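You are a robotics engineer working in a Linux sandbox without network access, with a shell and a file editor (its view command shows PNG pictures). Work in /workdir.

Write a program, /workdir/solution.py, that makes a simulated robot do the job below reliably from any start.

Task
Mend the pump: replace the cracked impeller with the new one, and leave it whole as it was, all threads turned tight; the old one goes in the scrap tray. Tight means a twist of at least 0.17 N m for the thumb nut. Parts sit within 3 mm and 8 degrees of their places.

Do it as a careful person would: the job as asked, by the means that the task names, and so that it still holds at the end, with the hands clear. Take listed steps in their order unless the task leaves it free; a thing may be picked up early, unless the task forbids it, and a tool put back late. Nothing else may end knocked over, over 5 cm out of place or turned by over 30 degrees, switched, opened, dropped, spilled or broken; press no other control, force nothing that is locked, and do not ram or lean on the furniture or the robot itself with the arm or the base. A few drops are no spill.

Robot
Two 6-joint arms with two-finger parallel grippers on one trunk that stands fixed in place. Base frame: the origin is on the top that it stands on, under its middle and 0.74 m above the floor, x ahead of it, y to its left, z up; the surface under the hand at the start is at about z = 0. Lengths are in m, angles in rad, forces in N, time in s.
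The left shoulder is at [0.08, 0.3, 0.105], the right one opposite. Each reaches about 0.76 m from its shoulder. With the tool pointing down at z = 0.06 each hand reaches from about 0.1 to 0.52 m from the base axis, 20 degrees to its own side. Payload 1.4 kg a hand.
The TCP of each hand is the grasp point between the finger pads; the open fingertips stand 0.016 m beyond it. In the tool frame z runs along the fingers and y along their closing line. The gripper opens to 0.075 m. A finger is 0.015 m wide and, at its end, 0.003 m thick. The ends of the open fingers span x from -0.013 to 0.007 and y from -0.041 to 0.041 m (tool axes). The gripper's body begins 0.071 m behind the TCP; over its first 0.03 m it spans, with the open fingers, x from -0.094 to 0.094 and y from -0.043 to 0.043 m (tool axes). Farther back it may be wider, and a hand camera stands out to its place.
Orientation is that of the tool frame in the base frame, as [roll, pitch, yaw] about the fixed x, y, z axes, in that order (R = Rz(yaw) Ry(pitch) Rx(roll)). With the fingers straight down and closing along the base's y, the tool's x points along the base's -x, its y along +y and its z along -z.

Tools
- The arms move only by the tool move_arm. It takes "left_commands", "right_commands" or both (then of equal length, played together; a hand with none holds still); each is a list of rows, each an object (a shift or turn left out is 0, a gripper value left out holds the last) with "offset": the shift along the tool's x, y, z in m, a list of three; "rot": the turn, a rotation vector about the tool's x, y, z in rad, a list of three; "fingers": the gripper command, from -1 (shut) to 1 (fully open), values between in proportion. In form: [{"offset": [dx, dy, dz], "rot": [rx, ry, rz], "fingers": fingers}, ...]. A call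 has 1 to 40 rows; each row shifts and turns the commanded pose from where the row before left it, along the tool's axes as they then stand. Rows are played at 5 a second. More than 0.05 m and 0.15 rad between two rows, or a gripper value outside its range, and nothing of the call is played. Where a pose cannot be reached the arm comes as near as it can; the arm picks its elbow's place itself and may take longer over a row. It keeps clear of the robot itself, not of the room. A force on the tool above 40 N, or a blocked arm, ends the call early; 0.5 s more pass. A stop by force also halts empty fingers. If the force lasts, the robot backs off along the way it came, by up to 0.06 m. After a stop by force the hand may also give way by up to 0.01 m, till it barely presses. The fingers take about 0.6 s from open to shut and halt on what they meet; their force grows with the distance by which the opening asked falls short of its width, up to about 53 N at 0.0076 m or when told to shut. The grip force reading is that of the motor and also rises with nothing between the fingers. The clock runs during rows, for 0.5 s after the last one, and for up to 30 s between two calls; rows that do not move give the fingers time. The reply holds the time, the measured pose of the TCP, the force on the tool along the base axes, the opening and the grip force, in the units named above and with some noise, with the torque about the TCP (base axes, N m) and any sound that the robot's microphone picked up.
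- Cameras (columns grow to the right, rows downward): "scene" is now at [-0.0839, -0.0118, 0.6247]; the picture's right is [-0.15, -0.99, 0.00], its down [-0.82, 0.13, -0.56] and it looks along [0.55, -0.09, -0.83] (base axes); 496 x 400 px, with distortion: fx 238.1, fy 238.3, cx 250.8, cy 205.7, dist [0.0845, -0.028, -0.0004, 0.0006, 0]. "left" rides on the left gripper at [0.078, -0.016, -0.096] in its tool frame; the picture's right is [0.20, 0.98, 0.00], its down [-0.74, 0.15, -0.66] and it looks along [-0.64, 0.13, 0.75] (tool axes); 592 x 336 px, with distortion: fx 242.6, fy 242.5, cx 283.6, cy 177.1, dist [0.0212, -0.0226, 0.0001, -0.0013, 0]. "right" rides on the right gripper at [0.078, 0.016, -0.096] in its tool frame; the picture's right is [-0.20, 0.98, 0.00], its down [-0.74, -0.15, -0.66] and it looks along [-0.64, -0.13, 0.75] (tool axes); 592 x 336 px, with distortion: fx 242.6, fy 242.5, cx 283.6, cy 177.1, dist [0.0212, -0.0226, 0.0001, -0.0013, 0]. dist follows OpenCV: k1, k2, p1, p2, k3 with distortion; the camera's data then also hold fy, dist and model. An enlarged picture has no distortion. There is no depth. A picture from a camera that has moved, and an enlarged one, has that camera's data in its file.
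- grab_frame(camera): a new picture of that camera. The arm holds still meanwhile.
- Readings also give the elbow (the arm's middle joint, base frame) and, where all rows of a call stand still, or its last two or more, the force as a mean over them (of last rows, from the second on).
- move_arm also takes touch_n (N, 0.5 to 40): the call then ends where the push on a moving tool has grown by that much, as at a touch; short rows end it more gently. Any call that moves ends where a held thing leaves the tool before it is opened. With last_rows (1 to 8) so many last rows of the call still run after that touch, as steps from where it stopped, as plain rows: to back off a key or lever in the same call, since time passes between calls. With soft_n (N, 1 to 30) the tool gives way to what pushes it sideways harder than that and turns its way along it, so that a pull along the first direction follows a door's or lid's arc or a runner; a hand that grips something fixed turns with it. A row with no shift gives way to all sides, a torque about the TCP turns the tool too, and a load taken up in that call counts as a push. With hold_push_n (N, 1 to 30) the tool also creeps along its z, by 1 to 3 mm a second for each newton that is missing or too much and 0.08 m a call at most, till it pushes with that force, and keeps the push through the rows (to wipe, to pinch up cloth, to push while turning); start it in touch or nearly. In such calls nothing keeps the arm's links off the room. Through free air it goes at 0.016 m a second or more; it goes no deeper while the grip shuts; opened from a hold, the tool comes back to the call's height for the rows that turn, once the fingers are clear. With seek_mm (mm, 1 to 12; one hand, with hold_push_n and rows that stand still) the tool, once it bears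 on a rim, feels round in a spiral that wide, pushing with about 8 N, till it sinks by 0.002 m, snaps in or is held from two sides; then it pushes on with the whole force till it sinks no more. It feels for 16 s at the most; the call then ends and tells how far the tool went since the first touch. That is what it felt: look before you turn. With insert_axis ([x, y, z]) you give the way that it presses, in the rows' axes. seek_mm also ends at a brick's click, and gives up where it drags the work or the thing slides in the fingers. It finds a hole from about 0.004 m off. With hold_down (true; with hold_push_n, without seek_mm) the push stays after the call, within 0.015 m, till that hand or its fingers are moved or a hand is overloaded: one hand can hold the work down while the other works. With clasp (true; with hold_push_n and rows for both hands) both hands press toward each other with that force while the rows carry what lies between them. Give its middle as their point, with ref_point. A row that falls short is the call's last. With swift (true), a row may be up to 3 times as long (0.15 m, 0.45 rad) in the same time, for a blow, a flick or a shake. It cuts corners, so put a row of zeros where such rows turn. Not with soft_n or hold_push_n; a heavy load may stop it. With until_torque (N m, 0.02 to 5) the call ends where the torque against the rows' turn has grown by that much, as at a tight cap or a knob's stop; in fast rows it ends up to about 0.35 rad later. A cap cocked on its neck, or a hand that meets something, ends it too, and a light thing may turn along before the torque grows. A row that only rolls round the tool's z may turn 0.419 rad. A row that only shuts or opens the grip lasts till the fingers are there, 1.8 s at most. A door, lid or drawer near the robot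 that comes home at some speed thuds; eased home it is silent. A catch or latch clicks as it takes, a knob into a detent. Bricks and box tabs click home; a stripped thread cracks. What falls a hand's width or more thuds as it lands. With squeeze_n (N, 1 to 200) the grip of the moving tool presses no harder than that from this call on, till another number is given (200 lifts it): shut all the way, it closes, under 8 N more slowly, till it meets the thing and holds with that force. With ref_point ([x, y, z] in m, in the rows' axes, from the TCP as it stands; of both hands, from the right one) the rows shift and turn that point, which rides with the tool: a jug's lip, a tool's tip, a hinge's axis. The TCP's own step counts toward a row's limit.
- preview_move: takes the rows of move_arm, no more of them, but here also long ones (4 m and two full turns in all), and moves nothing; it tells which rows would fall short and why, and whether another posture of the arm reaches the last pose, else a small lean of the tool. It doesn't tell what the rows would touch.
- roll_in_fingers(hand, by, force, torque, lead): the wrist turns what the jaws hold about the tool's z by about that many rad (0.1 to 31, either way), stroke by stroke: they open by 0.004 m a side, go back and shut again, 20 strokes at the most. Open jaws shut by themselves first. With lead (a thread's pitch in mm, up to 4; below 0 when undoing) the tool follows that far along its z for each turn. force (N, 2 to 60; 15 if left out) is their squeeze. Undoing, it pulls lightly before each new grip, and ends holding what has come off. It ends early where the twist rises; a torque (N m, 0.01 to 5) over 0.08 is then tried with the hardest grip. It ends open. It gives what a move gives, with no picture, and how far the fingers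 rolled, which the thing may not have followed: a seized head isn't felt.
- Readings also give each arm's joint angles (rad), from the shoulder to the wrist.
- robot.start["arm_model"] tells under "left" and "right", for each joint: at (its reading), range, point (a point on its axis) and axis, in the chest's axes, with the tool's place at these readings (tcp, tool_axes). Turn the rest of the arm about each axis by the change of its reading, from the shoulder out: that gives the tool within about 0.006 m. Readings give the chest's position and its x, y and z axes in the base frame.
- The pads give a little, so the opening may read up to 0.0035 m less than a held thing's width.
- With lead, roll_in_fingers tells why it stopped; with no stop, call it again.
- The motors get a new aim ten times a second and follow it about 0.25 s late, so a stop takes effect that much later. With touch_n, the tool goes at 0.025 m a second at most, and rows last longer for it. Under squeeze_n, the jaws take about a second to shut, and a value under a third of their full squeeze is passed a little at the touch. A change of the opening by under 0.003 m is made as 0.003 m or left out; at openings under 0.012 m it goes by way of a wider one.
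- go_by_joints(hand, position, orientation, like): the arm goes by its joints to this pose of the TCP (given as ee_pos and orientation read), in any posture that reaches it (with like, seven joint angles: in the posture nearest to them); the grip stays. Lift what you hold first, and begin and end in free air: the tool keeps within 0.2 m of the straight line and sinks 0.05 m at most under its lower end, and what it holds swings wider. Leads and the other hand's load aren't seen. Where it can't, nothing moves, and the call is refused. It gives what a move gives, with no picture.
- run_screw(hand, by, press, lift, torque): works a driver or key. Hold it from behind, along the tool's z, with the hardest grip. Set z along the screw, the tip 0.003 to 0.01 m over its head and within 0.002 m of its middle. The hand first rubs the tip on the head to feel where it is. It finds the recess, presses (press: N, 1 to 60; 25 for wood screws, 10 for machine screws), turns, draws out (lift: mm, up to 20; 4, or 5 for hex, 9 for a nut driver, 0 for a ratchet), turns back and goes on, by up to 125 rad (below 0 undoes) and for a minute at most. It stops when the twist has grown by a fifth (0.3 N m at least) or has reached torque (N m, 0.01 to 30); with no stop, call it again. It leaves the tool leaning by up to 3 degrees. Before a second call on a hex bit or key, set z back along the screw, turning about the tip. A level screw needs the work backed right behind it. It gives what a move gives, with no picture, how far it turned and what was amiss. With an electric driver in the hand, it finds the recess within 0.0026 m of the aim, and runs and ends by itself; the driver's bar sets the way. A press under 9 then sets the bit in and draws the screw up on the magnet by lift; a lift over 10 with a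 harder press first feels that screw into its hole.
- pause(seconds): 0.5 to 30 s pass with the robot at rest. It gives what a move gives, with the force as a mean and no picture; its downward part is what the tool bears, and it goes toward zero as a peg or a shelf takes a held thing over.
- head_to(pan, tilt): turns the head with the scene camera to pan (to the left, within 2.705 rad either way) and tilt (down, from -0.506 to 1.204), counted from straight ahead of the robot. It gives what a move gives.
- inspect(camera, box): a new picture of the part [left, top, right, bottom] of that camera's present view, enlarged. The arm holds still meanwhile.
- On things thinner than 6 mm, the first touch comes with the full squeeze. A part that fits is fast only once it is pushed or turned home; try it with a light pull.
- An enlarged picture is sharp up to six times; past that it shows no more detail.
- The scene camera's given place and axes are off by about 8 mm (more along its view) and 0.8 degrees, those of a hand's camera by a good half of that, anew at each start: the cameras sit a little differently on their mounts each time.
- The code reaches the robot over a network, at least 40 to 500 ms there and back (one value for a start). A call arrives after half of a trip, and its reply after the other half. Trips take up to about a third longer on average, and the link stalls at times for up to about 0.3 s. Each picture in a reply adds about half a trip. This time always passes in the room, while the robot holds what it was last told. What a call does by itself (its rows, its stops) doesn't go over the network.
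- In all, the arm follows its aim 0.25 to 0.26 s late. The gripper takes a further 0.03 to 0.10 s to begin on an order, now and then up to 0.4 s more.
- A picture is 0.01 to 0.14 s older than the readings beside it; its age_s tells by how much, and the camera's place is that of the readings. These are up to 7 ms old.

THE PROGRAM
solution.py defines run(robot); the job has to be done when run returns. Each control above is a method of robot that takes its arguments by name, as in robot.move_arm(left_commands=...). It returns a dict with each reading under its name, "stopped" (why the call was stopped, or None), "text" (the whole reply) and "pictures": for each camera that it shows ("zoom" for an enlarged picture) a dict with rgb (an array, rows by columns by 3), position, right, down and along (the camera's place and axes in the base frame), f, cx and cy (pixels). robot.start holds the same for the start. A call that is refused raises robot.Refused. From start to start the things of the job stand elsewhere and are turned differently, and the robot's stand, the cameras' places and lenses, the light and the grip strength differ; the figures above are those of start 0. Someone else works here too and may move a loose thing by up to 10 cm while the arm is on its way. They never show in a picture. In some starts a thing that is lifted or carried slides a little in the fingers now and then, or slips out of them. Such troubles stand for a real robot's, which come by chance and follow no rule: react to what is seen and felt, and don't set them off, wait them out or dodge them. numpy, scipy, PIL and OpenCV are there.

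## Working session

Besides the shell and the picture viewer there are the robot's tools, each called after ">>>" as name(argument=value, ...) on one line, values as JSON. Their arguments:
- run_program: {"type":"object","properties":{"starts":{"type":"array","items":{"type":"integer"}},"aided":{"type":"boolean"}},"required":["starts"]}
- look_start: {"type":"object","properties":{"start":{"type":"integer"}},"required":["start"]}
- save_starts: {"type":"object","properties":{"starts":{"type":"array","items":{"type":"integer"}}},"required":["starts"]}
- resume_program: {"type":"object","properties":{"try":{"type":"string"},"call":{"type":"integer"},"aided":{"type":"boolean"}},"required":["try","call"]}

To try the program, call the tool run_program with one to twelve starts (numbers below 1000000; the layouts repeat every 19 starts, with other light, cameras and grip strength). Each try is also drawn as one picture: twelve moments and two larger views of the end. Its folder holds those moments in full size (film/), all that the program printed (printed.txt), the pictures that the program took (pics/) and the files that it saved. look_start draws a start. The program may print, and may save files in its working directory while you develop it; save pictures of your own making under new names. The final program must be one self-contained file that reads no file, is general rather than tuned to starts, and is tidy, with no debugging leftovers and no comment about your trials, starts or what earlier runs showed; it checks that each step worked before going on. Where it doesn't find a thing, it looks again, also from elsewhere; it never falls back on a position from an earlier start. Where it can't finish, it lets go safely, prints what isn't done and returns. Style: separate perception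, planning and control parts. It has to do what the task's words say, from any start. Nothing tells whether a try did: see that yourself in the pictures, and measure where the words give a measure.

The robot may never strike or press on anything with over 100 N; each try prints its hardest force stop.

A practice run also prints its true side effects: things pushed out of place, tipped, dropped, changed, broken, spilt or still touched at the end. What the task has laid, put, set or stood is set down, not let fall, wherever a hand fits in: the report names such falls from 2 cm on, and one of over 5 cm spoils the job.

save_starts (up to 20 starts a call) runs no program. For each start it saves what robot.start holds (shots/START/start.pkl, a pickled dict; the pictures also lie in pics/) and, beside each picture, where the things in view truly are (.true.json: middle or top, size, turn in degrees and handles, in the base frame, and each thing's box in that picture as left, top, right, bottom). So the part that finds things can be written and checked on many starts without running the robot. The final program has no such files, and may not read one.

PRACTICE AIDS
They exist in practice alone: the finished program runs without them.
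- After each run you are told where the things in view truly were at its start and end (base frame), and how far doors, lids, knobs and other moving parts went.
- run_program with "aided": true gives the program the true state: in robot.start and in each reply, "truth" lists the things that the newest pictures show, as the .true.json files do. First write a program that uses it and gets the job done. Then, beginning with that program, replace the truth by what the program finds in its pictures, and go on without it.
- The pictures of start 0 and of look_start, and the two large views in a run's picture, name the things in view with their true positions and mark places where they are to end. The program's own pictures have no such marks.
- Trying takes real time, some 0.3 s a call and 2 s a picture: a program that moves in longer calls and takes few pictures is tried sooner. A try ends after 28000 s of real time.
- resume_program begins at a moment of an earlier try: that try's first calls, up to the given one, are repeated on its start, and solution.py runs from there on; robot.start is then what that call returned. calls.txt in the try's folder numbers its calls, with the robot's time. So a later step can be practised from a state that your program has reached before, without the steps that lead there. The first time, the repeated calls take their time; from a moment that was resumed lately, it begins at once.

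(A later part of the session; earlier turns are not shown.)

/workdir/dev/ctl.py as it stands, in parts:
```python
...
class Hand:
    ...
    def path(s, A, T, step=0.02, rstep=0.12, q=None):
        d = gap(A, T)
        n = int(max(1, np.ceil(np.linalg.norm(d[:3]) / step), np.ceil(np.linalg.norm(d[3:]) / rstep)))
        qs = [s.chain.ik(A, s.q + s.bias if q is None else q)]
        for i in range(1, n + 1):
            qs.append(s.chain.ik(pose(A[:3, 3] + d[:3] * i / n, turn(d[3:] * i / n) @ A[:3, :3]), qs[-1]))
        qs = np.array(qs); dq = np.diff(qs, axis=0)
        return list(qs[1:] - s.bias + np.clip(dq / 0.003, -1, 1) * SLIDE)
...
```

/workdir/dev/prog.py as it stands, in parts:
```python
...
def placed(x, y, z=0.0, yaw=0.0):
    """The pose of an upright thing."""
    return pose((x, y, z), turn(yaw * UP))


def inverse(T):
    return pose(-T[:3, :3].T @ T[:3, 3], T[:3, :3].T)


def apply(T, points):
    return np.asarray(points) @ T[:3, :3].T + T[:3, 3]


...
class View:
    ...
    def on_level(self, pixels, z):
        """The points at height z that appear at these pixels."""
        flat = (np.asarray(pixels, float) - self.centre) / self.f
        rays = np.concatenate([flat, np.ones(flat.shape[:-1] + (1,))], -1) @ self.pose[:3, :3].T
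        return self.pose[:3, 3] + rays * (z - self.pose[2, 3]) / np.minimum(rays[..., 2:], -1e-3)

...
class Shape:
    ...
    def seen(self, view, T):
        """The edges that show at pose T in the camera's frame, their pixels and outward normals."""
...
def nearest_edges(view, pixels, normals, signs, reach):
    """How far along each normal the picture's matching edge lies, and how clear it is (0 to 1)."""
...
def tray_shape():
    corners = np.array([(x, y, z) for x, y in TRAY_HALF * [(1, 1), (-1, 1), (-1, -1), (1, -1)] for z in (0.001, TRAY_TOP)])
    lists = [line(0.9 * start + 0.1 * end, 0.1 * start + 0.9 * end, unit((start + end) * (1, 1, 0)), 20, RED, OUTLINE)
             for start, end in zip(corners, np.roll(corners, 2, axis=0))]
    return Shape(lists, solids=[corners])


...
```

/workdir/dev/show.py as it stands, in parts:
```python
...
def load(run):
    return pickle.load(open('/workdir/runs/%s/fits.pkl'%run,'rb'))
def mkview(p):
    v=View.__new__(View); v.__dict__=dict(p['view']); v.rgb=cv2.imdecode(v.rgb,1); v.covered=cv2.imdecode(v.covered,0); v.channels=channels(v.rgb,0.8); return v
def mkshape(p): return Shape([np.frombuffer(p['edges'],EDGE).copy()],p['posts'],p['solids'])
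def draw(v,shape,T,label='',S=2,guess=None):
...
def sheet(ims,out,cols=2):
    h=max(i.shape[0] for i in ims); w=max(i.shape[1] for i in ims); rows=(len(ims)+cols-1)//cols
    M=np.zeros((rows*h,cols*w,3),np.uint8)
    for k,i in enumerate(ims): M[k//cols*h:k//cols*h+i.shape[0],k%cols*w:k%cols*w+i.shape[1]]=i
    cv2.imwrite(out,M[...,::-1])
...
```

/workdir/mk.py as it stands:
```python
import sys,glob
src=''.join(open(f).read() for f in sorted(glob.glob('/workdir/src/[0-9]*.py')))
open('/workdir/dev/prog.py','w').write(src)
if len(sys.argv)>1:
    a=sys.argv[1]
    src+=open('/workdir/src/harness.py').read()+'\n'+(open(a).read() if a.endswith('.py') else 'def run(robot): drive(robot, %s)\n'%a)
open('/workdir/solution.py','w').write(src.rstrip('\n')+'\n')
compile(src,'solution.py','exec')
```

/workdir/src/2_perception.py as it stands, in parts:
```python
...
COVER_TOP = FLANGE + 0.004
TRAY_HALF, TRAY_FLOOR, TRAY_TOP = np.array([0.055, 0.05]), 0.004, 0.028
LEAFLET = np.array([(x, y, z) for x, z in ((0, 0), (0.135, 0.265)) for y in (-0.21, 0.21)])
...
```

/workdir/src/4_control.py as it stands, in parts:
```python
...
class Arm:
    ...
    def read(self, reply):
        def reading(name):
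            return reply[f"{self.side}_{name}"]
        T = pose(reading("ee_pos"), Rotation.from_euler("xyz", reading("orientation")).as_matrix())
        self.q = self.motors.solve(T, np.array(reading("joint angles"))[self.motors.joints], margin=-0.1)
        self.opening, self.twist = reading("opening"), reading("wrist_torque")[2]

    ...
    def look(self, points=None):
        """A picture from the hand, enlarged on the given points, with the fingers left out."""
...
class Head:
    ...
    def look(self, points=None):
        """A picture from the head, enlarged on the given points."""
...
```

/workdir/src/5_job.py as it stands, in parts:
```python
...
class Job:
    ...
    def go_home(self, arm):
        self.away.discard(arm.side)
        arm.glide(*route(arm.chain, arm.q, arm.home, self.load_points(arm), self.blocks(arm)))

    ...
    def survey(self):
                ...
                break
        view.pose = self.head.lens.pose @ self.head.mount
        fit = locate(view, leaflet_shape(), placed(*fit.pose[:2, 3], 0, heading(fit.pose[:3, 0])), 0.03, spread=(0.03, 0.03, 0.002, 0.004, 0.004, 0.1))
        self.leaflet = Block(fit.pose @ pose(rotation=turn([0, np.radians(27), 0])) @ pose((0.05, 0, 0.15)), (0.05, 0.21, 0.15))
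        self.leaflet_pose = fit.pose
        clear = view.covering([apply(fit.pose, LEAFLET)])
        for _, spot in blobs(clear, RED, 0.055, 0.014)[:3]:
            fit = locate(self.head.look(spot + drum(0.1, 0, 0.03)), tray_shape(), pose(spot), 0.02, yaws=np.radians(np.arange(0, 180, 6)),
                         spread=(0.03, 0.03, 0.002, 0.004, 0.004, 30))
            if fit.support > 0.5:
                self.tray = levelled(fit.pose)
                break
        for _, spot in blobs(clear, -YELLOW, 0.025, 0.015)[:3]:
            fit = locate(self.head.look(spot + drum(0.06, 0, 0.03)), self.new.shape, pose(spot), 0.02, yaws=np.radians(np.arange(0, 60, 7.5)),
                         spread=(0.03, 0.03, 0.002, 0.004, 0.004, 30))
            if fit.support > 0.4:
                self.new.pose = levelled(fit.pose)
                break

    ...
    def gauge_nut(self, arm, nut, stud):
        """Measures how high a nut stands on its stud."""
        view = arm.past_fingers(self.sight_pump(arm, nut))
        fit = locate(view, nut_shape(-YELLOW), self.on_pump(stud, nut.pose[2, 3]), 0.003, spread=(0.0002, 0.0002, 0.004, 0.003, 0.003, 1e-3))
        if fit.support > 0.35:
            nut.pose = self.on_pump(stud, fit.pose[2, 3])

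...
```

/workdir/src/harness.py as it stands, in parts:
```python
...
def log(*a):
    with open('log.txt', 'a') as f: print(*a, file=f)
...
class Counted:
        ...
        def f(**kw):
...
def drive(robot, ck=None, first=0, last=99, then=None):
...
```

>>> run_program(starts=[1,4,5,7,10,11,13,16,17,18], aided=true)

```text
start 1: the program ran to its end; ended at 5 s after 4 calls; force stops 0; side effects: none; picture: runs/023_start1/film.png
truly, at the start (base frame, m): new impeller middle [0.302, 0.117, 0.019], turned -180.0 degrees; pump cover middle [0.28, -0.048, 0.085], turned -90.0 degrees; thumb nut middle [0.321, -0.048, 0.084], turned -90.0 degrees; thumb nut middle [0.259, -0.012, 0.084], turned -90.0 degrees; thumb nut middle [0.26, -0.084, 0.084], turned -90.0 degrees; scrap top [0.192, -0.225, 0.004], turned -115.0 degrees; scrap tray middle [0.192, -0.225, 0.014], turned -115.0 degrees; pump leaflet middle [0.554, -0.077, 0.133], turned -98.0 degrees
truly, at the end (base frame, m): new impeller middle [0.302, 0.117, 0.019], turned -180.0 degrees; pump cover middle [0.28, -0.048, 0.085], turned -90.0 degrees; thumb nut middle [0.321, -0.048, 0.084], turned -90.0 degrees; thumb nut middle [0.259, -0.012, 0.084], turned -90.0 degrees; thumb nut middle [0.26, -0.084, 0.084], turned -90.0 degrees; scrap top [0.192, -0.225, 0.004], turned -115.0 degrees; scrap tray middle [0.192, -0.225, 0.014], turned -115.0 degrees; pump leaflet middle [0.554, -0.077, 0.133], turned -98.0 degrees
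pump [2.4 1.3] [0.2] tray [2.6 -0.8 -2.3] [-0.1] new [1.8 0.1 -4.3] [0.6] leaf [0.7 0.4 -0.5] [-0.3] [np.float64(0.49), np.float64(0.8), np.float64(0.7), np.float64(0.66), np.float64(0.8), np.float64(0.8)]

start 4: the program ran to its end; ended at 5 s after 4 calls; force stops 0; side effects: none; picture: runs/023_start4/film.png
truly, at the start (base frame, m): new impeller middle [0.166, 0.135, 0.019], turned 4.0 degrees; pump cover middle [0.28, 0.052, 0.085], turned -90.0 degrees; thumb nut middle [0.321, 0.052, 0.084], turned -90.0 degrees; thumb nut middle [0.259, 0.088, 0.084], turned -90.0 degrees; thumb nut middle [0.26, 0.016, 0.084], turned -90.0 degrees; scrap top [0.16, -0.083, 0.004], turned -127.0 degrees; pump leaflet middle [0.494, -0.005, 0.133], turned -78.0 degrees; scrap tray middle [0.16, -0.083, 0.014], turned -127.0 degrees
truly, at the end (base frame, m): new impeller middle [0.166, 0.135, 0.019], turned 4.0 degrees; pump cover middle [0.28, 0.052, 0.085], turned -90.0 degrees; thumb nut middle [0.321, 0.052, 0.084], turned -90.0 degrees; thumb nut middle [0.259, 0.088, 0.084], turned -90.0 degrees; thumb nut middle [0.26, 0.016, 0.084], turned -90.0 degrees; scrap top [0.16, -0.083, 0.004], turned -127.0 degrees; pump leaflet middle [0.494, -0.005, 0.133], turned -78.0 degrees; scrap tray middle [0.16, -0.083, 0.014], turned -127.0 degrees
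pump [4.7 1.5] [-0.8] tray [3.9 -0.4 -8.2] [-0.0] new [3.3 1.8 -7.1] [0.2] leaf [2.2 2.4 -0.6] [-0.3] [np.float64(0.75), np.float64(0.79), np.float64(0.65), np.float64(0.69), np.float64(0.94), np.float64(0.89)]

start 5: the program ran to its end; ended at 4 s after 4 calls; force stops 0; side effects: none; picture: runs/023_start5/film.png
truly, at the start (base frame, m): new impeller middle [0.296, 0.134, 0.019], turned 179.0 degrees; pump cover middle [0.28, -0.048, 0.085], turned -90.0 degrees; thumb nut middle [0.321, -0.048, 0.084], turned -90.0 degrees; thumb nut middle [0.259, -0.012, 0.084], turned -90.0 degrees; thumb nut middle [0.26, -0.084, 0.084], turned -90.0 degrees; scrap top [0.229, -0.256, 0.004], turned -64.0 degrees; pump leaflet middle [0.509, -0.126, 0.133], turned -78.0 degrees; scrap tray middle [0.229, -0.256, 0.014], turned -64.0 degrees
truly, at the end (base frame, m): new impeller middle [0.296, 0.134, 0.019], turned 179.0 degrees; pump cover middle [0.28, -0.048, 0.085], turned -90.0 degrees; thumb nut middle [0.321, -0.048, 0.084], turned -90.0 degrees; thumb nut middle [0.259, -0.012, 0.084], turned -90.0 degrees; thumb nut middle [0.26, -0.084, 0.084], turned -90.0 degrees; scrap top [0.229, -0.256, 0.004], turned -64.0 degrees; pump leaflet middle [0.509, -0.126, 0.133], turned -78.0 degrees; scrap tray middle [0.229, -0.256, 0.014], turned -64.0 degrees
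pump [4.7 2.0] [0.2] tray [2.6 -3.1 -4.5] [0.2] new [2.4 0.8 -5.1] [-0.2] leaf [-0.8 1.4 0.7] [0.0] [np.float64(0.52), np.float64(0.84), np.float64(0.7), np.float64(0.56), np.float64(0.65), np.float64(0.81)]

start 7: the program ran to its end; ended at 7 s after 5 calls; force stops 0; side effects: none; picture: runs/023_start7/film.png
truly, at the start (base frame, m): new impeller middle [0.34, 0.152, 0.019], turned -116.0 degrees; pump cover middle [0.28, -0.048, 0.085], turned -90.0 degrees; thumb nut middle [0.321, -0.048, 0.084], turned -90.0 degrees; thumb nut middle [0.259, -0.012, 0.084], turned -90.0 degrees; thumb nut middle [0.26, -0.084, 0.084], turned -90.0 degrees; scrap top [0.28, -0.272, 0.004], turned -99.0 degrees; scrap tray middle [0.28, -0.272, 0.014], turned -99.0 degrees; pump leaflet middle [0.485, -0.172, 0.133], turned -100.0 degrees
truly, at the end (base frame, m): new impeller middle [0.34, 0.152, 0.019], turned -116.0 degrees; pump cover middle [0.28, -0.048, 0.085], turned -90.0 degrees; thumb nut middle [0.321, -0.048, 0.084], turned -90.0 degrees; thumb nut middle [0.259, -0.012, 0.084], turned -90.0 degrees; thumb nut middle [0.26, -0.084, 0.084], turned -90.0 degrees; scrap top [0.28, -0.272, 0.004], turned -99.0 degrees; scrap tray middle [0.28, -0.272, 0.014], turned -99.0 degrees; pump leaflet middle [0.485, -0.172, 0.133], turned -100.0 degrees
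pump [-2.8 -8.0] [-0.5] tray None new [1.7 0.3 -4.7] [0.2] leaf [-0.8 0.5 -0.5] [-0.1] [np.float64(0.6), np.float64(0.77), np.float64(0.65), np.float64(0.65), np.float64(0.5), np.float64(0.28), np.float64(0.71)]

start 10: the program ran to its end; ended at 7 s after 4 calls; force stops 0; side effects: none; picture: runs/023_start10/film.png
truly, at the start (base frame, m): new impeller middle [0.287, 0.192, 0.019], turned 144.0 degrees; pump cover middle [0.33, 0.052, 0.085], turned -90.0 degrees; thumb nut middle [0.371, 0.052, 0.084], turned -90.0 degrees; thumb nut middle [0.309, 0.088, 0.084], turned -90.0 degrees; thumb nut middle [0.31, 0.016, 0.084], turned -90.0 degrees; scrap top [0.23, -0.159, 0.004], turned -67.0 degrees; pump leaflet middle [0.523, 0.147, 0.133], turned -94.0 degrees; scrap tray middle [0.23, -0.159, 0.014], turned -67.0 degrees
truly, at the end (base frame, m): new impeller middle [0.287, 0.192, 0.019], turned 144.0 degrees; pump cover middle [0.33, 0.052, 0.085], turned -90.0 degrees; thumb nut middle [0.371, 0.052, 0.084], turned -90.0 degrees; thumb nut middle [0.309, 0.088, 0.084], turned -90.0 degrees; thumb nut middle [0.31, 0.016, 0.084], turned -90.0 degrees; scrap top [0.23, -0.159, 0.004], turned -67.0 degrees; pump leaflet middle [0.523, 0.147, 0.133], turned -94.0 degrees; scrap tray middle [0.23, -0.159, 0.014], turned -67.0 degrees
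pump [3.5 6.2] [0.4] tray [5.3 -1.8 -8.8] [0.1] new [3.7 0.9 -5.8] [-0.4] leaf [0.5 0.6 0.5] [-0.0] [np.float64(0.63), np.float64(0.74), np.float64(0.64), np.float64(0.57), np.float64(0.84), np.float64(0.65)]

start 11: the program ran to its end; ended at 5 s after 5 calls; force stops 0; side effects: none; picture: runs/023_start11/film.png
truly, at the start (base frame, m): new impeller middle [0.176, -0.084, 0.019], turned 94.0 degrees; pump cover middle [0.28, 0.002, 0.085], turned -90.0 degrees; thumb nut middle [0.321, 0.002, 0.084], turned -90.0 degrees; thumb nut middle [0.259, 0.038, 0.084], turned -90.0 degrees; thumb nut middle [0.26, -0.034, 0.084], turned -90.0 degrees; scrap top [0.265, -0.207, 0.004], turned -97.0 degrees; scrap tray middle [0.265, -0.207, 0.014], turned -97.0 degrees; pump leaflet middle [0.512, 0.056, 0.133], turned -70.0 degrees
truly, at the end (base frame, m): new impeller middle [0.176, -0.084, 0.019], turned 94.0 degrees; pump cover middle [0.28, 0.002, 0.085], turned -90.0 degrees; thumb nut middle [0.321, 0.002, 0.084], turned -90.0 degrees; thumb nut middle [0.259, 0.038, 0.084], turned -90.0 degrees; thumb nut middle [0.26, -0.034, 0.084], turned -90.0 degrees; scrap top [0.265, -0.207, 0.004], turned -97.0 degrees; scrap tray middle [0.265, -0.207, 0.014], turned -97.0 degrees; pump leaflet middle [0.512, 0.056, 0.133], turned -70.0 degrees
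pump [-1.5 8.6] [0.2] tray None new [2.0 -0.7 -5.8] [0.3] leaf [2.3 0.1 0.2] [0.4] [np.float64(0.64), np.float64(0.8), np.float64(0.72), np.float64(0.65), np.float64(0.46), np.float64(0.28), np.float64(0.87)]

start 13: the program ran to its end; ended at 5 s after 4 calls; force stops 0; side effects: none; picture: runs/023_start13/film.png
truly, at the start (base frame, m): new impeller middle [0.197, 0.198, 0.019], turned -48.0 degrees; pump cover middle [0.33, -0.048, 0.085], turned -90.0 degrees; thumb nut middle [0.371, -0.048, 0.084], turned -90.0 degrees; thumb nut middle [0.309, -0.012, 0.084], turned -90.0 degrees; thumb nut middle [0.31, -0.084, 0.084], turned -90.0 degrees; scrap top [0.305, -0.292, 0.004], turned -118.0 degrees; scrap tray middle [0.305, -0.292, 0.014], turned -118.0 degrees; pump leaflet middle [0.561, -0.084, 0.133], turned -100.0 degrees
truly, at the end (base frame, m): new impeller middle [0.197, 0.198, 0.019], turned -48.0 degrees; pump cover middle [0.33, -0.048, 0.085], turned -90.0 degrees; thumb nut middle [0.371, -0.048, 0.084], turned -90.0 degrees; thumb nut middle [0.309, -0.012, 0.084], turned -90.0 degrees; thumb nut middle [0.31, -0.084, 0.084], turned -90.0 degrees; scrap top [0.305, -0.292, 0.004], turned -118.0 degrees; scrap tray middle [0.305, -0.292, 0.014], turned -118.0 degrees; pump leaflet middle [0.561, -0.084, 0.133], turned -100.0 degrees
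pump [-1.3 -0.1] [-0.3] tray [4.8 -1.6 -4.2] [0.3] new [3.2 0.5 -5.7] [0.2] leaf [0.9 2.0 -1.1] [-1.0] [np.float64(0.63), np.float64(0.81), np.float64(0.68), np.float64(0.58), np.float64(0.78), np.float64(0.78)]

start 16: the program ran to its end; ended at 4 s after 4 calls; force stops 0; side effects: none; picture: runs/023_start16/film.png
truly, at the start (base frame, m): new impeller middle [0.382, -0.011, 0.019], turned -169.0 degrees; pump cover middle [0.28, 0.052, 0.085], turned -90.0 degrees; thumb nut middle [0.321, 0.052, 0.084], turned -90.0 degrees; thumb nut middle [0.259, 0.088, 0.084], turned -90.0 degrees; thumb nut middle [0.26, 0.016, 0.084], turned -90.0 degrees; scrap top [0.222, -0.123, 0.004], turned -93.0 degrees; scrap tray middle [0.222, -0.123, 0.014], turned -93.0 degrees; pump leaflet middle [0.535, 0.036, 0.133], turned -89.0 degrees
truly, at the end (base frame, m): new impeller middle [0.382, -0.011, 0.019], turned -169.0 degrees; pump cover middle [0.28, 0.052, 0.085], turned -90.0 degrees; thumb nut middle [0.321, 0.052, 0.084], turned -90.0 degrees; thumb nut middle [0.259, 0.088, 0.084], turned -90.0 degrees; thumb nut middle [0.26, 0.016, 0.084], turned -90.0 degrees; scrap top [0.222, -0.123, 0.004], turned -93.0 degrees; scrap tray middle [0.222, -0.123, 0.014], turned -93.0 degrees; pump leaflet middle [0.535, 0.036, 0.133], turned -89.0 degrees
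pump [-3.3 3.9] [0.3] tray [4.3 -0.8 -6.5] [-0.4] new [3.0 0.5 -5.0] [0.0] leaf [1.4 0.4 -0.9] [0.2] [np.float64(0.69), np.float64(0.82), np.float64(0.67), np.float64(0.6), np.float64(0.74), np.float64(0.71)]

start 17: the program ran to its end; ended at 7 s after 5 calls; force stops 0; side effects: none; picture: runs/023_start17/film.png
truly, at the start (base frame, m): new impeller middle [0.158, 0.083, 0.019], turned 84.0 degrees; pump cover middle [0.28, -0.048, 0.085], turned -90.0 degrees; thumb nut middle [0.321, -0.048, 0.084], turned -90.0 degrees; thumb nut middle [0.259, -0.012, 0.084], turned -90.0 degrees; thumb nut middle [0.26, -0.084, 0.084], turned -90.0 degrees; scrap top [0.341, -0.275, 0.004], turned -88.0 degrees; scrap tray middle [0.341, -0.275, 0.014], turned -88.0 degrees; pump leaflet middle [0.558, -0.069, 0.133], turned -91.0 degrees
truly, at the end (base frame, m): new impeller middle [0.158, 0.083, 0.019], turned 84.0 degrees; pump cover middle [0.28, -0.048, 0.085], turned -90.0 degrees; thumb nut middle [0.321, -0.048, 0.084], turned -90.0 degrees; thumb nut middle [0.259, -0.012, 0.084], turned -90.0 degrees; thumb nut middle [0.26, -0.084, 0.084], turned -90.0 degrees; scrap top [0.341, -0.275, 0.004], turned -88.0 degrees; scrap tray middle [0.341, -0.275, 0.014], turned -88.0 degrees; pump leaflet middle [0.558, -0.069, 0.133], turned -91.0 degrees
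pump [1.6 -3.5] [0.3] tray None new [2.3 0.4 -6.1] [-0.1] leaf [2.3 -0.3 -1.1] [0.5] [np.float64(0.69), np.float64(0.79), np.float64(0.72), np.float64(0.67), np.float64(0.46), np.float64(0.25), np.float64(0.82)]

start 18: the program ran to its end; ended at 4 s after 4 calls; force stops 0; side effects: none; picture: runs/023_start18/film.png
truly, at the start (base frame, m): new impeller middle [0.206, 0.244, 0.019], turned -118.0 degrees; pump cover middle [0.33, 0.052, 0.085], turned -90.0 degrees; thumb nut middle [0.371, 0.052, 0.084], turned -90.0 degrees; thumb nut middle [0.309, 0.088, 0.084], turned -90.0 degrees; thumb nut middle [0.31, 0.016, 0.084], turned -90.0 degrees; scrap top [0.29, -0.127, 0.004], turned -117.0 degrees; pump leaflet middle [0.515, 0.11, 0.133], turned -88.0 degrees; scrap tray middle [0.29, -0.127, 0.014], turned -117.0 degrees
truly, at the end (base frame, m): new impeller middle [0.206, 0.244, 0.019], turned -118.0 degrees; pump cover middle [0.33, 0.052, 0.085], turned -90.0 degrees; thumb nut middle [0.371, 0.052, 0.084], turned -90.0 degrees; thumb nut middle [0.309, 0.088, 0.084], turned -90.0 degrees; thumb nut middle [0.31, 0.016, 0.084], turned -90.0 degrees; scrap top [0.29, -0.127, 0.004], turned -117.0 degrees; pump leaflet middle [0.515, 0.11, 0.133], turned -88.0 degrees; scrap tray middle [0.29, -0.127, 0.014], turned -117.0 degrees
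pump [14.7 3.3] [0.8] tray [3.6 -1.8 -1.2] [0.1] new [4.0 2.1 -6.4] [-0.1] leaf [0.7 1.1 0.1] [0.6] [np.float64(0.48), np.float64(0.78), np.float64(0.62), np.float64(0.58), np.float64(0.72), np.float64(0.82)]
```

```bash
cd /workdir && cat > /tmp/v.py <<'E'
import sys
sys.path.insert(0,'/workdir/dev')
from show import *
ims=[]
for s,k in ((7,4),(11,4),(17,4),(4,4),(7,2),(16,2),(16,5),(10,5)):
    p=load('023_start%d'%s)[k]; ims.append(draw(mkview(p),mkshape(p),p['fit'],'%d %.2f'%(s,p['support']),S=1))
sheet(ims,'/tmp/a.png',4)
E
python /tmp/v.py
```

```text
(no output)
```

View /tmp/a.png

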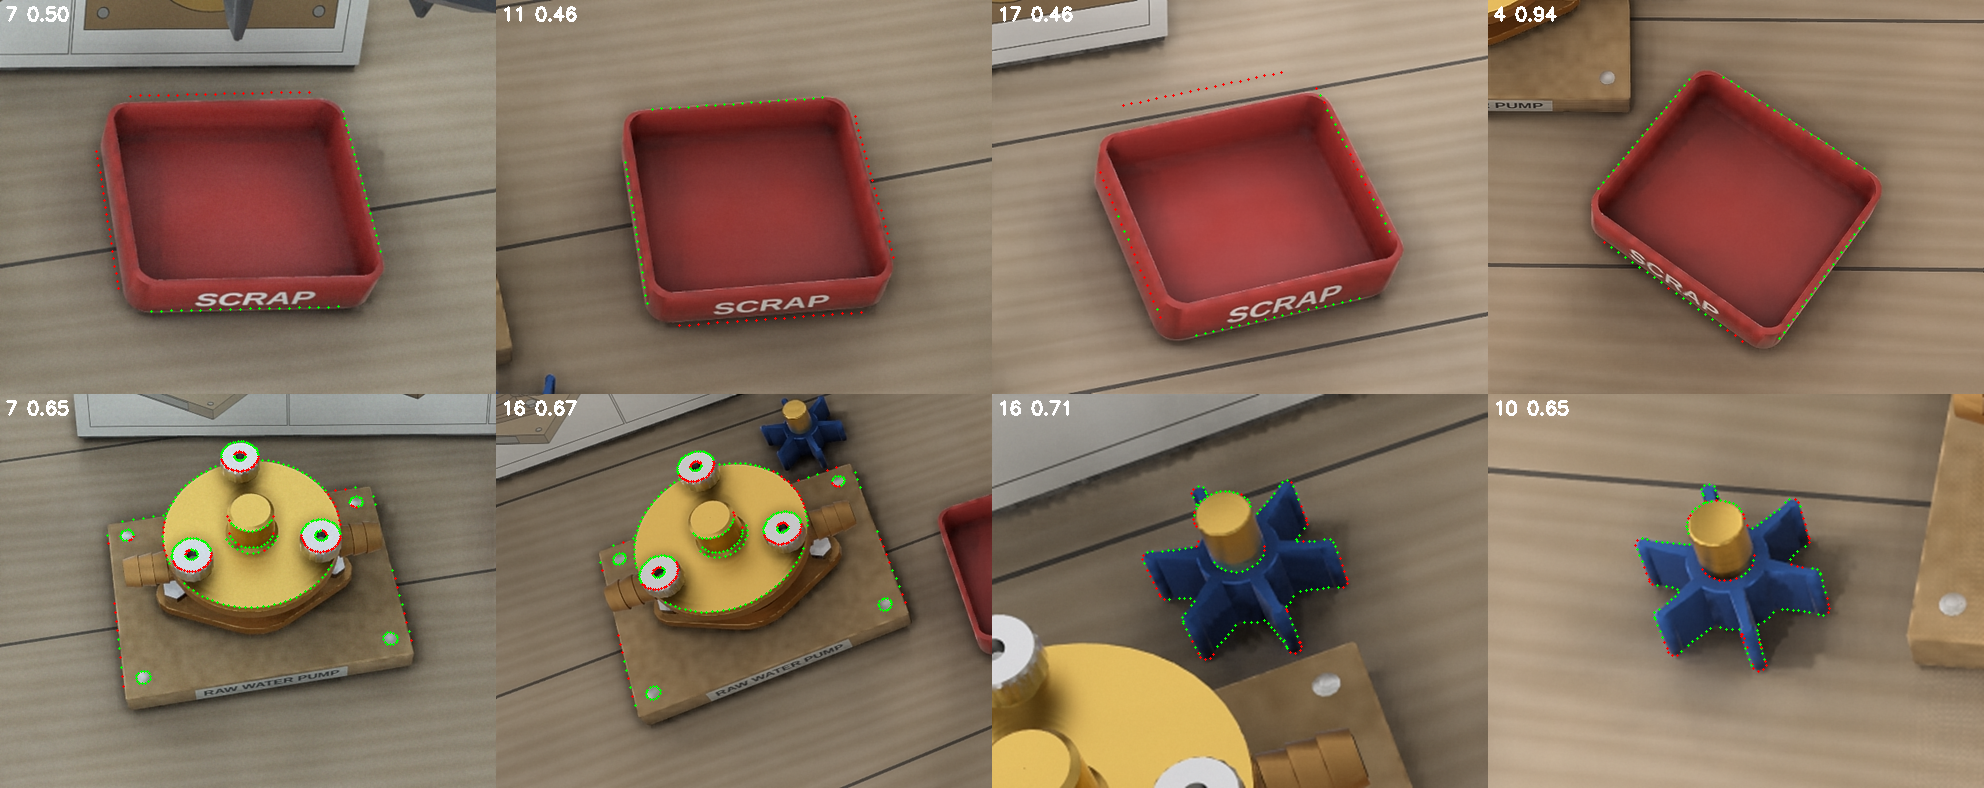

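```bash
cd /workdir && cat > /tmp/v.py <<'E'
import sys,json
sys.path.insert(0,'/workdir/dev')
from show import *
np.set_printoptions(precision=1,suppress=True,linewidth=200)
for s in (1,4,5,7,10,11,13,16,17,18):
    P=load('023_start%d'%s)
    tr={t['name']:t for t in json.load(open('shots/%d/pics/000_scene.true.json'%s))['things']}
    at = lambda n, dy=0: placed(*tr[n]['centre'][:2], 0, np.radians(tr[n]['yaw'] + dy))
    v=mkview(P[4]); v.pose=at('pump cover',90)@inverse(P[2]['fit'])@P[2]['view']['pose']
    T=at('scrap tray'); sh,px,n=tray_shape().seen(v,inverse(v.pose)@T)
    off,cl=nearest_edges(v,px,n,sh['sign'],14)
    loc=apply(inverse(T),np.array([v.on_level(p,z) for p,z in zip(px+off[:,None]*n,sh['at'][:,2])]))
    out=''
    for key in sorted({(round(a[2],3),round(o[0]),round(o[1])) for a,o in zip(sh['at'],sh['out'])}):
        m=(np.abs(sh['at'][:,2]-key[0])<1e-4)&(sh['out'][:,:2]@key[1:]>.9)
        out+=' %s %.1f'%(key,np.median(loc[m,:2]@key[1:])*1000)
    print(s,out.replace('np.float64',''))
E
python /tmp/v.py
```

```text
1  ((0.001), -1, 0) 55.1 ((0.001), 0, -1) 48.3 ((0.028), -1, 0) 55.5 ((0.028), 0, 1) 48.8 ((0.028), 1, 0) 54.1
4  ((0.001), 0, -1) 48.2 ((0.001), 1, 0) 53.4 ((0.028), -1, 0) 54.8 ((0.028), 0, 1) 49.1
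5  ((0.001), -1, 0) 53.0 ((0.001), 0, -1) 46.7 ((0.028), 0, 1) 49.0 ((0.028), 1, 0) 53.5
7  ((0.001), -1, 0) 52.9 ((0.001), 0, -1) 47.3 ((0.028), 0, 1) 48.6 ((0.028), 1, 0) 53.5
10  ((0.001), -1, 0) 54.0 ((0.001), 0, -1) 48.1 ((0.028), 0, 1) 49.7 ((0.028), 1, 0) 53.7
11  ((0.001), -1, 0) 54.1 ((0.001), 0, -1) 47.9 ((0.028), 0, 1) 48.5 ((0.028), 1, 0) 53.1
13  ((0.001), -1, 0) 55.7 ((0.001), 0, -1) 47.8 ((0.028), -1, 0) 55.9 ((0.028), 0, 1) 47.6 ((0.028), 1, 0) 53.2
16  ((0.001), -1, 0) 54.5 ((0.001), 0, -1) 48.5 ((0.028), 0, 1) 48.6 ((0.028), 1, 0) 53.9
17  ((0.001), -1, 0) 53.3 ((0.001), 0, -1) 47.4 ((0.028), 0, 1) 48.4 ((0.028), 1, 0) 53.6
18  ((0.001), 0, -1) 46.7 ((0.001), 1, 0) 55.1 ((0.028), -1, 0) 54.9 ((0.028), 0, 1) 49.4 ((0.028), 1, 0) 54.8
```

```bash
cd /workdir && python - <<'E'
p='src/2_perception.py'; s=open(p).read()
s=s.replace("np.array([0.055, 0.05]), 0.004, 0.028","np.array([0.0542, 0.0483]), 0.004, 0.028")
open(p,'w').write(s)
p='src/5_job.py'; s=open(p).read()
s=s.replace("spread=(0.03, 0.03, 0.002, 0.004, 0.004, 30))","spread=(0.03, 0.03, 0.0003, 0.004, 0.004, 30))")
s=s.replace("            if fit.support > 0.5:\n                self.tray","            if fit.support > 0.35:\n                self.tray")
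open(p,'w').write(s)
E
cat > /tmp/e5.py <<'E'
def tiles(job):
    for x, y in itertools.product((.17, .38), (-.26, 0, .26)):
        job.head.look(np.array(list(itertools.product((x - .13, x + .13), (y - .15, y + .15), [0.]))))
_steps = Job.steps
def steps(job):
    s = _steps(job); name, f = s[6]
    s[6] = (name, lambda: (job.go_home(job.worker), tiles(job), f()))
    return s
Job.steps = steps
def run(robot): drive(robot)
E
python mk.py /tmp/e5.py
```

```text
(no output)
```

>>> run_program(starts=[4,11,16,18], aided=true)

```text
start 4: the program ran to its end; ended at 779 s after 543 calls; force stops 0; side effects: ip cover is still touched; picture: runs/024_start4/film.png
truly, at the start (base frame, m): new impeller middle [0.166, 0.135, 0.019], turned 4.0 degrees; pump cover middle [0.28, 0.052, 0.085], turned -90.0 degrees; thumb nut middle [0.321, 0.052, 0.084], turned -90.0 degrees; thumb nut middle [0.259, 0.088, 0.084], turned -90.0 degrees; thumb nut middle [0.26, 0.016, 0.084], turned -90.0 degrees; scrap top [0.16, -0.083, 0.004], turned -127.0 degrees; pump leaflet middle [0.494, -0.005, 0.133], turned -78.0 degrees; scrap tray middle [0.16, -0.083, 0.014], turned -127.0 degrees
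truly, at the end (base frame, m): pump cover middle [0.277, 0.054, 0.106], turned -98.0 degrees; thumb nut middle [0.161, 0.046, 0.008], turned -63.0 degrees; thumb nut middle [0.253, 0.193, 0.008], turned 33.0 degrees; thumb nut middle [0.312, 0.209, 0.008], turned 66.0 degrees; cracked impeller middle [0.158, -0.08, 0.023], turned -117.0 degrees; scrap top [0.16, -0.083, 0.004], turned -127.0 degrees; scrap tray middle [0.16, -0.083, 0.014], turned -127.0 degrees; pump leaflet middle [0.494, -0.005, 0.133], turned -78.0 degrees
^^^^^^^^^^^^^^^^^^^^^^^^^
  File "solution.py", line 1373, in put_in
    chain, axis = self.mate(arm, self.entry_cost(arm, part, arm.pose, height)[1], entry_force)
                  ~~~~~~~~~^^^^^^^^^^^^^^^^^^^^^^^^^^^^^^^^^^^^^^^^^^^^^^^^^^^^^^^^^^^^^^^^^^^
  File "solution.py", line 1218, in mate
    raise Trouble(f"the {part.name} would not go in")
<run_path>.Trouble: the cover would not go in

start 11: the program ran to its end; ended at 533 s after 361 calls; force stops 0; side effects: ip cover is still touched; picture: runs/024_start11/film.png
truly, at the start (base frame, m): new impeller middle [0.176, -0.084, 0.019], turned 94.0 degrees; pump cover middle [0.28, 0.002, 0.085], turned -90.0 degrees; thumb nut middle [0.321, 0.002, 0.084], turned -90.0 degrees; thumb nut middle [0.259, 0.038, 0.084], turned -90.0 degrees; thumb nut middle [0.26, -0.034, 0.084], turned -90.0 degrees; scrap top [0.265, -0.207, 0.004], turned -97.0 degrees; scrap tray middle [0.265, -0.207, 0.014], turned -97.0 degrees; pump leaflet middle [0.512, 0.056, 0.133], turned -70.0 degrees
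truly, at the end (base frame, m): pump cover middle [0.284, 0.001, 0.108], turned -81.0 degrees; thumb nut middle [0.154, 0.006, 0.008], turned -45.0 degrees; thumb nut middle [0.169, 0.067, 0.008], turned -71.0 degrees; thumb nut middle [0.244, 0.144, 0.008], turned 51.0 degrees; cracked impeller middle [0.264, -0.204, 0.023], turned -120.0 degrees; scrap top [0.265, -0.207, 0.004], turned -97.0 degrees; scrap tray middle [0.265, -0.207, 0.014], turned -97.0 degrees; pump leaflet middle [0.512, 0.056, 0.133], turned -70.0 degrees
^^^^^^^^^^^^^^^^^^^^^^^^^
  File "solution.py", line 1373, in put_in
    chain, axis = self.mate(arm, self.entry_cost(arm, part, arm.pose, height)[1], entry_force)
                  ~~~~~~~~~^^^^^^^^^^^^^^^^^^^^^^^^^^^^^^^^^^^^^^^^^^^^^^^^^^^^^^^^^^^^^^^^^^^
  File "solution.py", line 1218, in mate
    raise Trouble(f"the {part.name} would not go in")
<run_path>.Trouble: the cover would not go in

start 16: the program ran to its end; ended at 870 s after 638 calls; force stops 0; side effects: ip nut1 is still touched; picture: runs/024_start16/film.png
truly, at the start (base frame, m): new impeller middle [0.382, -0.011, 0.019], turned -169.0 degrees; pump cover middle [0.28, 0.052, 0.085], turned -90.0 degrees; thumb nut middle [0.321, 0.052, 0.084], turned -90.0 degrees; thumb nut middle [0.259, 0.088, 0.084], turned -90.0 degrees; thumb nut middle [0.26, 0.016, 0.084], turned -90.0 degrees; scrap top [0.222, -0.123, 0.004], turned -93.0 degrees; scrap tray middle [0.222, -0.123, 0.014], turned -93.0 degrees; pump leaflet middle [0.535, 0.036, 0.133], turned -89.0 degrees
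truly, at the end (base frame, m): new impeller middle [0.28, 0.052, 0.07], turned -89.0 degrees; pump cover middle [0.28, 0.051, 0.085], turned -90.0 degrees; thumb nut middle [0.321, 0.052, 0.084], turned 94.0 degrees; thumb nut middle [0.254, 0.086, 0.097], turned 98.0 degrees; thumb nut middle [0.169, 0.117, 0.008], turned -70.0 degrees; cracked impeller middle [0.223, -0.121, 0.023], turned -175.0 degrees; scrap top [0.222, -0.123, 0.004], turned -93.0 degrees; scrap tray middle [0.222, -0.123, 0.014], turned -93.0 degrees; pump leaflet middle [0.535, 0.036, 0.133], turned -89.0 degrees
505, in drive
    log('=== STEP', k, name); step(*args); checkpoint(job, k)
                              ~~~~^^^^^^^
  File "solution.py", line 1300, in screw_on
    chain, axis = self.mate(arm, contact, 2)
                  ~~~~~~~~~^^^^^^^^^^^^^^^^^
  File "solution.py", line 1218, in mate
    raise Trouble(f"the {part.name} would not go in")
<run_path>.Trouble: the thumb nut 2 would not go in

start 18: the program ran to its end; ended at 308 s after 168 calls; force stops 0; side effects: none; picture: runs/024_start18/film.png
truly, at the start (base frame, m): new impeller middle [0.206, 0.244, 0.019], turned -118.0 degrees; pump cover middle [0.33, 0.052, 0.085], turned -90.0 degrees; thumb nut middle [0.371, 0.052, 0.084], turned -90.0 degrees; thumb nut middle [0.309, 0.088, 0.084], turned -90.0 degrees; thumb nut middle [0.31, 0.016, 0.084], turned -90.0 degrees; scrap top [0.29, -0.127, 0.004], turned -117.0 degrees; pump leaflet middle [0.515, 0.11, 0.133], turned -88.0 degrees; scrap tray middle [0.29, -0.127, 0.014], turned -117.0 degrees
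truly, at the end (base frame, m): new impeller middle [0.206, 0.244, 0.019], turned -118.0 degrees; pump cover middle [0.33, 0.052, 0.085], turned -90.0 degrees; thumb nut middle [0.212, 0.043, 0.008], turned -67.0 degrees; thumb nut middle [0.211, 0.119, 0.008], turned -76.0 degrees; thumb nut middle [0.21, -0.032, 0.008], turned -38.0 degrees; scrap top [0.29, -0.127, 0.004], turned -117.0 degrees; pump leaflet middle [0.515, 0.11, 0.133], turned -88.0 degrees; scrap tray middle [0.29, -0.127, 0.014], turned -117.0 degrees
de
    self.play(list(np.linspace(self.command, command, 3)[1:]))
    ~~~~~~~~~^^^^^^^^^^^^^^^^^^^^^^^^^^^^^^^^^^^^^^^^^^^^^^^^^
  File "solution.py", line 1449, in play
    try: return _play(s, *a, **k)
                ~~~~~^^^^^^^^^^^^
  File "solution.py", line 755, in play
    raise Dropped(f"the {part.name} slipped out of the fingers")
<run_path>.Dropped: the cover slipped out of the fingers
```

```bash
cd /workdir && cat > lg.sh <<'E'
#!/bin/bash
# lg.sh run from to : compact log (L=1 keeps the lag)
sed -n "${2:-1},${3:-99999}p" runs/$1/log.txt | sed -E 's/<<module>//; s/<_run_code//; s/ bias .*//; s/  +/ /g; s/\[ /[/g; s/,//g; s/^([0-9]+ [0-9]+ . [a-z_]+<[a-z_]+)<[a-z_]+/\1/' | if [ -z "$L" ]; then sed -E 's/lag \[[^]]*\] //'; else cat; fi | cut -c1-${W:-190}
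E
grep -n STEP runs/024_start18/log.txt; ./lg.sh 024_start18 | tail -60 | head -34
```

```text
1:=== STEP 0 find the parts
22:=== STEP 1 take off thumb nut 1
101:=== STEP 2 take off thumb nut 2
191:=== STEP 3 take off thumb nut 3
278:=== STEP 4 take off the cover
295:    log('=== STEP', k, name); step(*args); checkpoint(job, k)
 corrected [0.1 0.2 -0.1] [0.0 0.1 -0.0]
 fit 31 gauge_nut<regrip<unscrew 0.32 64 at [324.6 19.6 82.2] by [-0.1 0.1 0.5] [-0.0 -0.0 -0.0] 0.0s
145 276 l shut<close_on [323.7 18.8 104.3] [-0.3 0.0] roll -2.05 f [0.4 0.3 -0.1] mz 0.01 w 0.0218
 T thumb nut (0.31 0.017 0.09) 96.0 0
146 278 l wind<unscrew [322.4 17.7 104.0] [0.0 0.4] roll 2.05 f [2.6 -2.4 1.2] mz -0.07 w 0.0218 part [321.9 16.7 81.4]
 T thumb nut (0.309 0.017 0.095) 97.0 0
147 280 l move<unscrew [320.8 17.9 109.4] [-0.4 0.4] roll 2.05 f [-0.8 0.2 -1.8] mz -0.01 w 0.0218 part [320.2 16.9 86.7]
 T thumb nut (0.308 0.017 0.098) 96.0 0
148 281 l slide<unscrew [321.1 19.2 112.2] [-0.5 0.5] roll 2.05 f [-0.3 0.6 -2.0] mz 0.02 w 0.0218 part [320.4 18.2 89.5]
 T thumb nut (0.309 0.017 0.1) 96.0 0
149 282 l slide<unscrew [321.3 17.6 114.0] [-0.2 0.3] roll 2.05 f [0.0 -0.3 -0.8] mz 0.01 w 0.0218 part [320.8 16.5 91.4]
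 T thumb nut (0.308 0.017 0.1) 96.0 0
150 283 l relax<slide [320.2 18.0 113.4] [-0.4 0.5] roll 2.05 f [-0.3 0.4 -0.2] mz -0.01 w 0.0218 part [319.6 17.0 90.7]
 T thumb nut (0.211 -0.035 0.026) -38.0 0
151 287 l travel<set_down [223.2 -33.0 41.6] [-0.1 -0.2] roll -0.00 f [0.6 -1.3 0.9] mz 0.03 w 0.0218 part [222.7 -32.0 18.9]
 fit 32 regard_grip<set_down<unscrew 0.74 43 at [223.4 -33.3 18.6] by [0.7 -1.3 -0.3] [1.0 0.0 -0.0] 0.0s
 T thumb nut (0.21 -0.032 0.008) -38.0 1
153 288 l move<set_down [223.1 -30.3 23.6] [-0.1 -0.7] roll 0.00 f [0.4 -3.1 -0.2] mz 0.0 w 0.0218 part [223.3 -30.8 0.6]
154 290 l slide<set_down [223.2 -30.3 23.2] [-0.0 -0.8] roll 0.00 f [1.8 -4.3 4.4] mz 0.0 w 0.0218 part [223.4 -30.8 0.3]
155 291 l slide<set_down [223.0 -30.2 22.9] [0.2 -1.2] roll 0.00 f [0.4 -3.0 4.8] mz 0.04 w 0.0218 part [223.3 -30.8 -0.1]
156 292 l relax<slide [221.7 -30.0 23.2] [0.1 -1.1] roll 0.00 f [0.3 1.3 -1.1] mz 0.02 w 0.0218 part [221.9 -30.6 0.3]
 T thumb nut (0.21 -0.032 0.008) -38.0 0
157 293 l let_go<set_down [221.4 -30.6 23.3] [0.1 -1.1] roll 0.01 f [0.7 -0.5 -0.7] mz -0.03 w 0.0427
158 294 l move<set_down [219.1 -28.9 38.0] [0.0 -0.2] roll 0.00 f [0.9 0.5 -1.5] mz -0.02 w 0.0427
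CHECKPOINT 3 call 158
=== STEP 4 take off the cover
159 298 l travel<take_from_pump [343.7 54.8 121.9] [-0.2 0.6] roll -0.00 f [1.0 -2.1 0.0] mz -0.01 w 0.0458
 fit 33 sight_pump<take_from_pump<draw_out 0.67 214 at [343.8 56.7 0.1] by [-0.9 1.3 0.1] [0.3 -0.1 0.0] 0.0s
 corrected [1.1 -0.6 -0.1] [-0.3 0.1 -0.0]
161 299 l move<come_down_on [343.4 54.6 116.7] [-0.4 0.5] roll 0.00 f [2.6 -2.2 1.3] mz -0.04 w 0.0458
162 301 l move<come_down_on [343.6 54.5 96.6] [-0.2 0.2] roll 0.00 f [1.5 -2.6 0.9] mz -0.02 w 0.0458
163 302 l shut<close_on [341.9 54.3 95.9] [-0.4 0.5] roll 0.00 f [-1.5 2.1 0.5] mz -0.03 w 0.0252
 T pump cover (0.33 0.052 0.087) -90.0 0
164 303 l slide<draw_out [342.5 56.5 99.0] [-0.5 0.7] roll -0.01 f [-2.2 1.4 -4.2] mz 0.03 w 0.0252 part [343.5 55.7 75.1]
```

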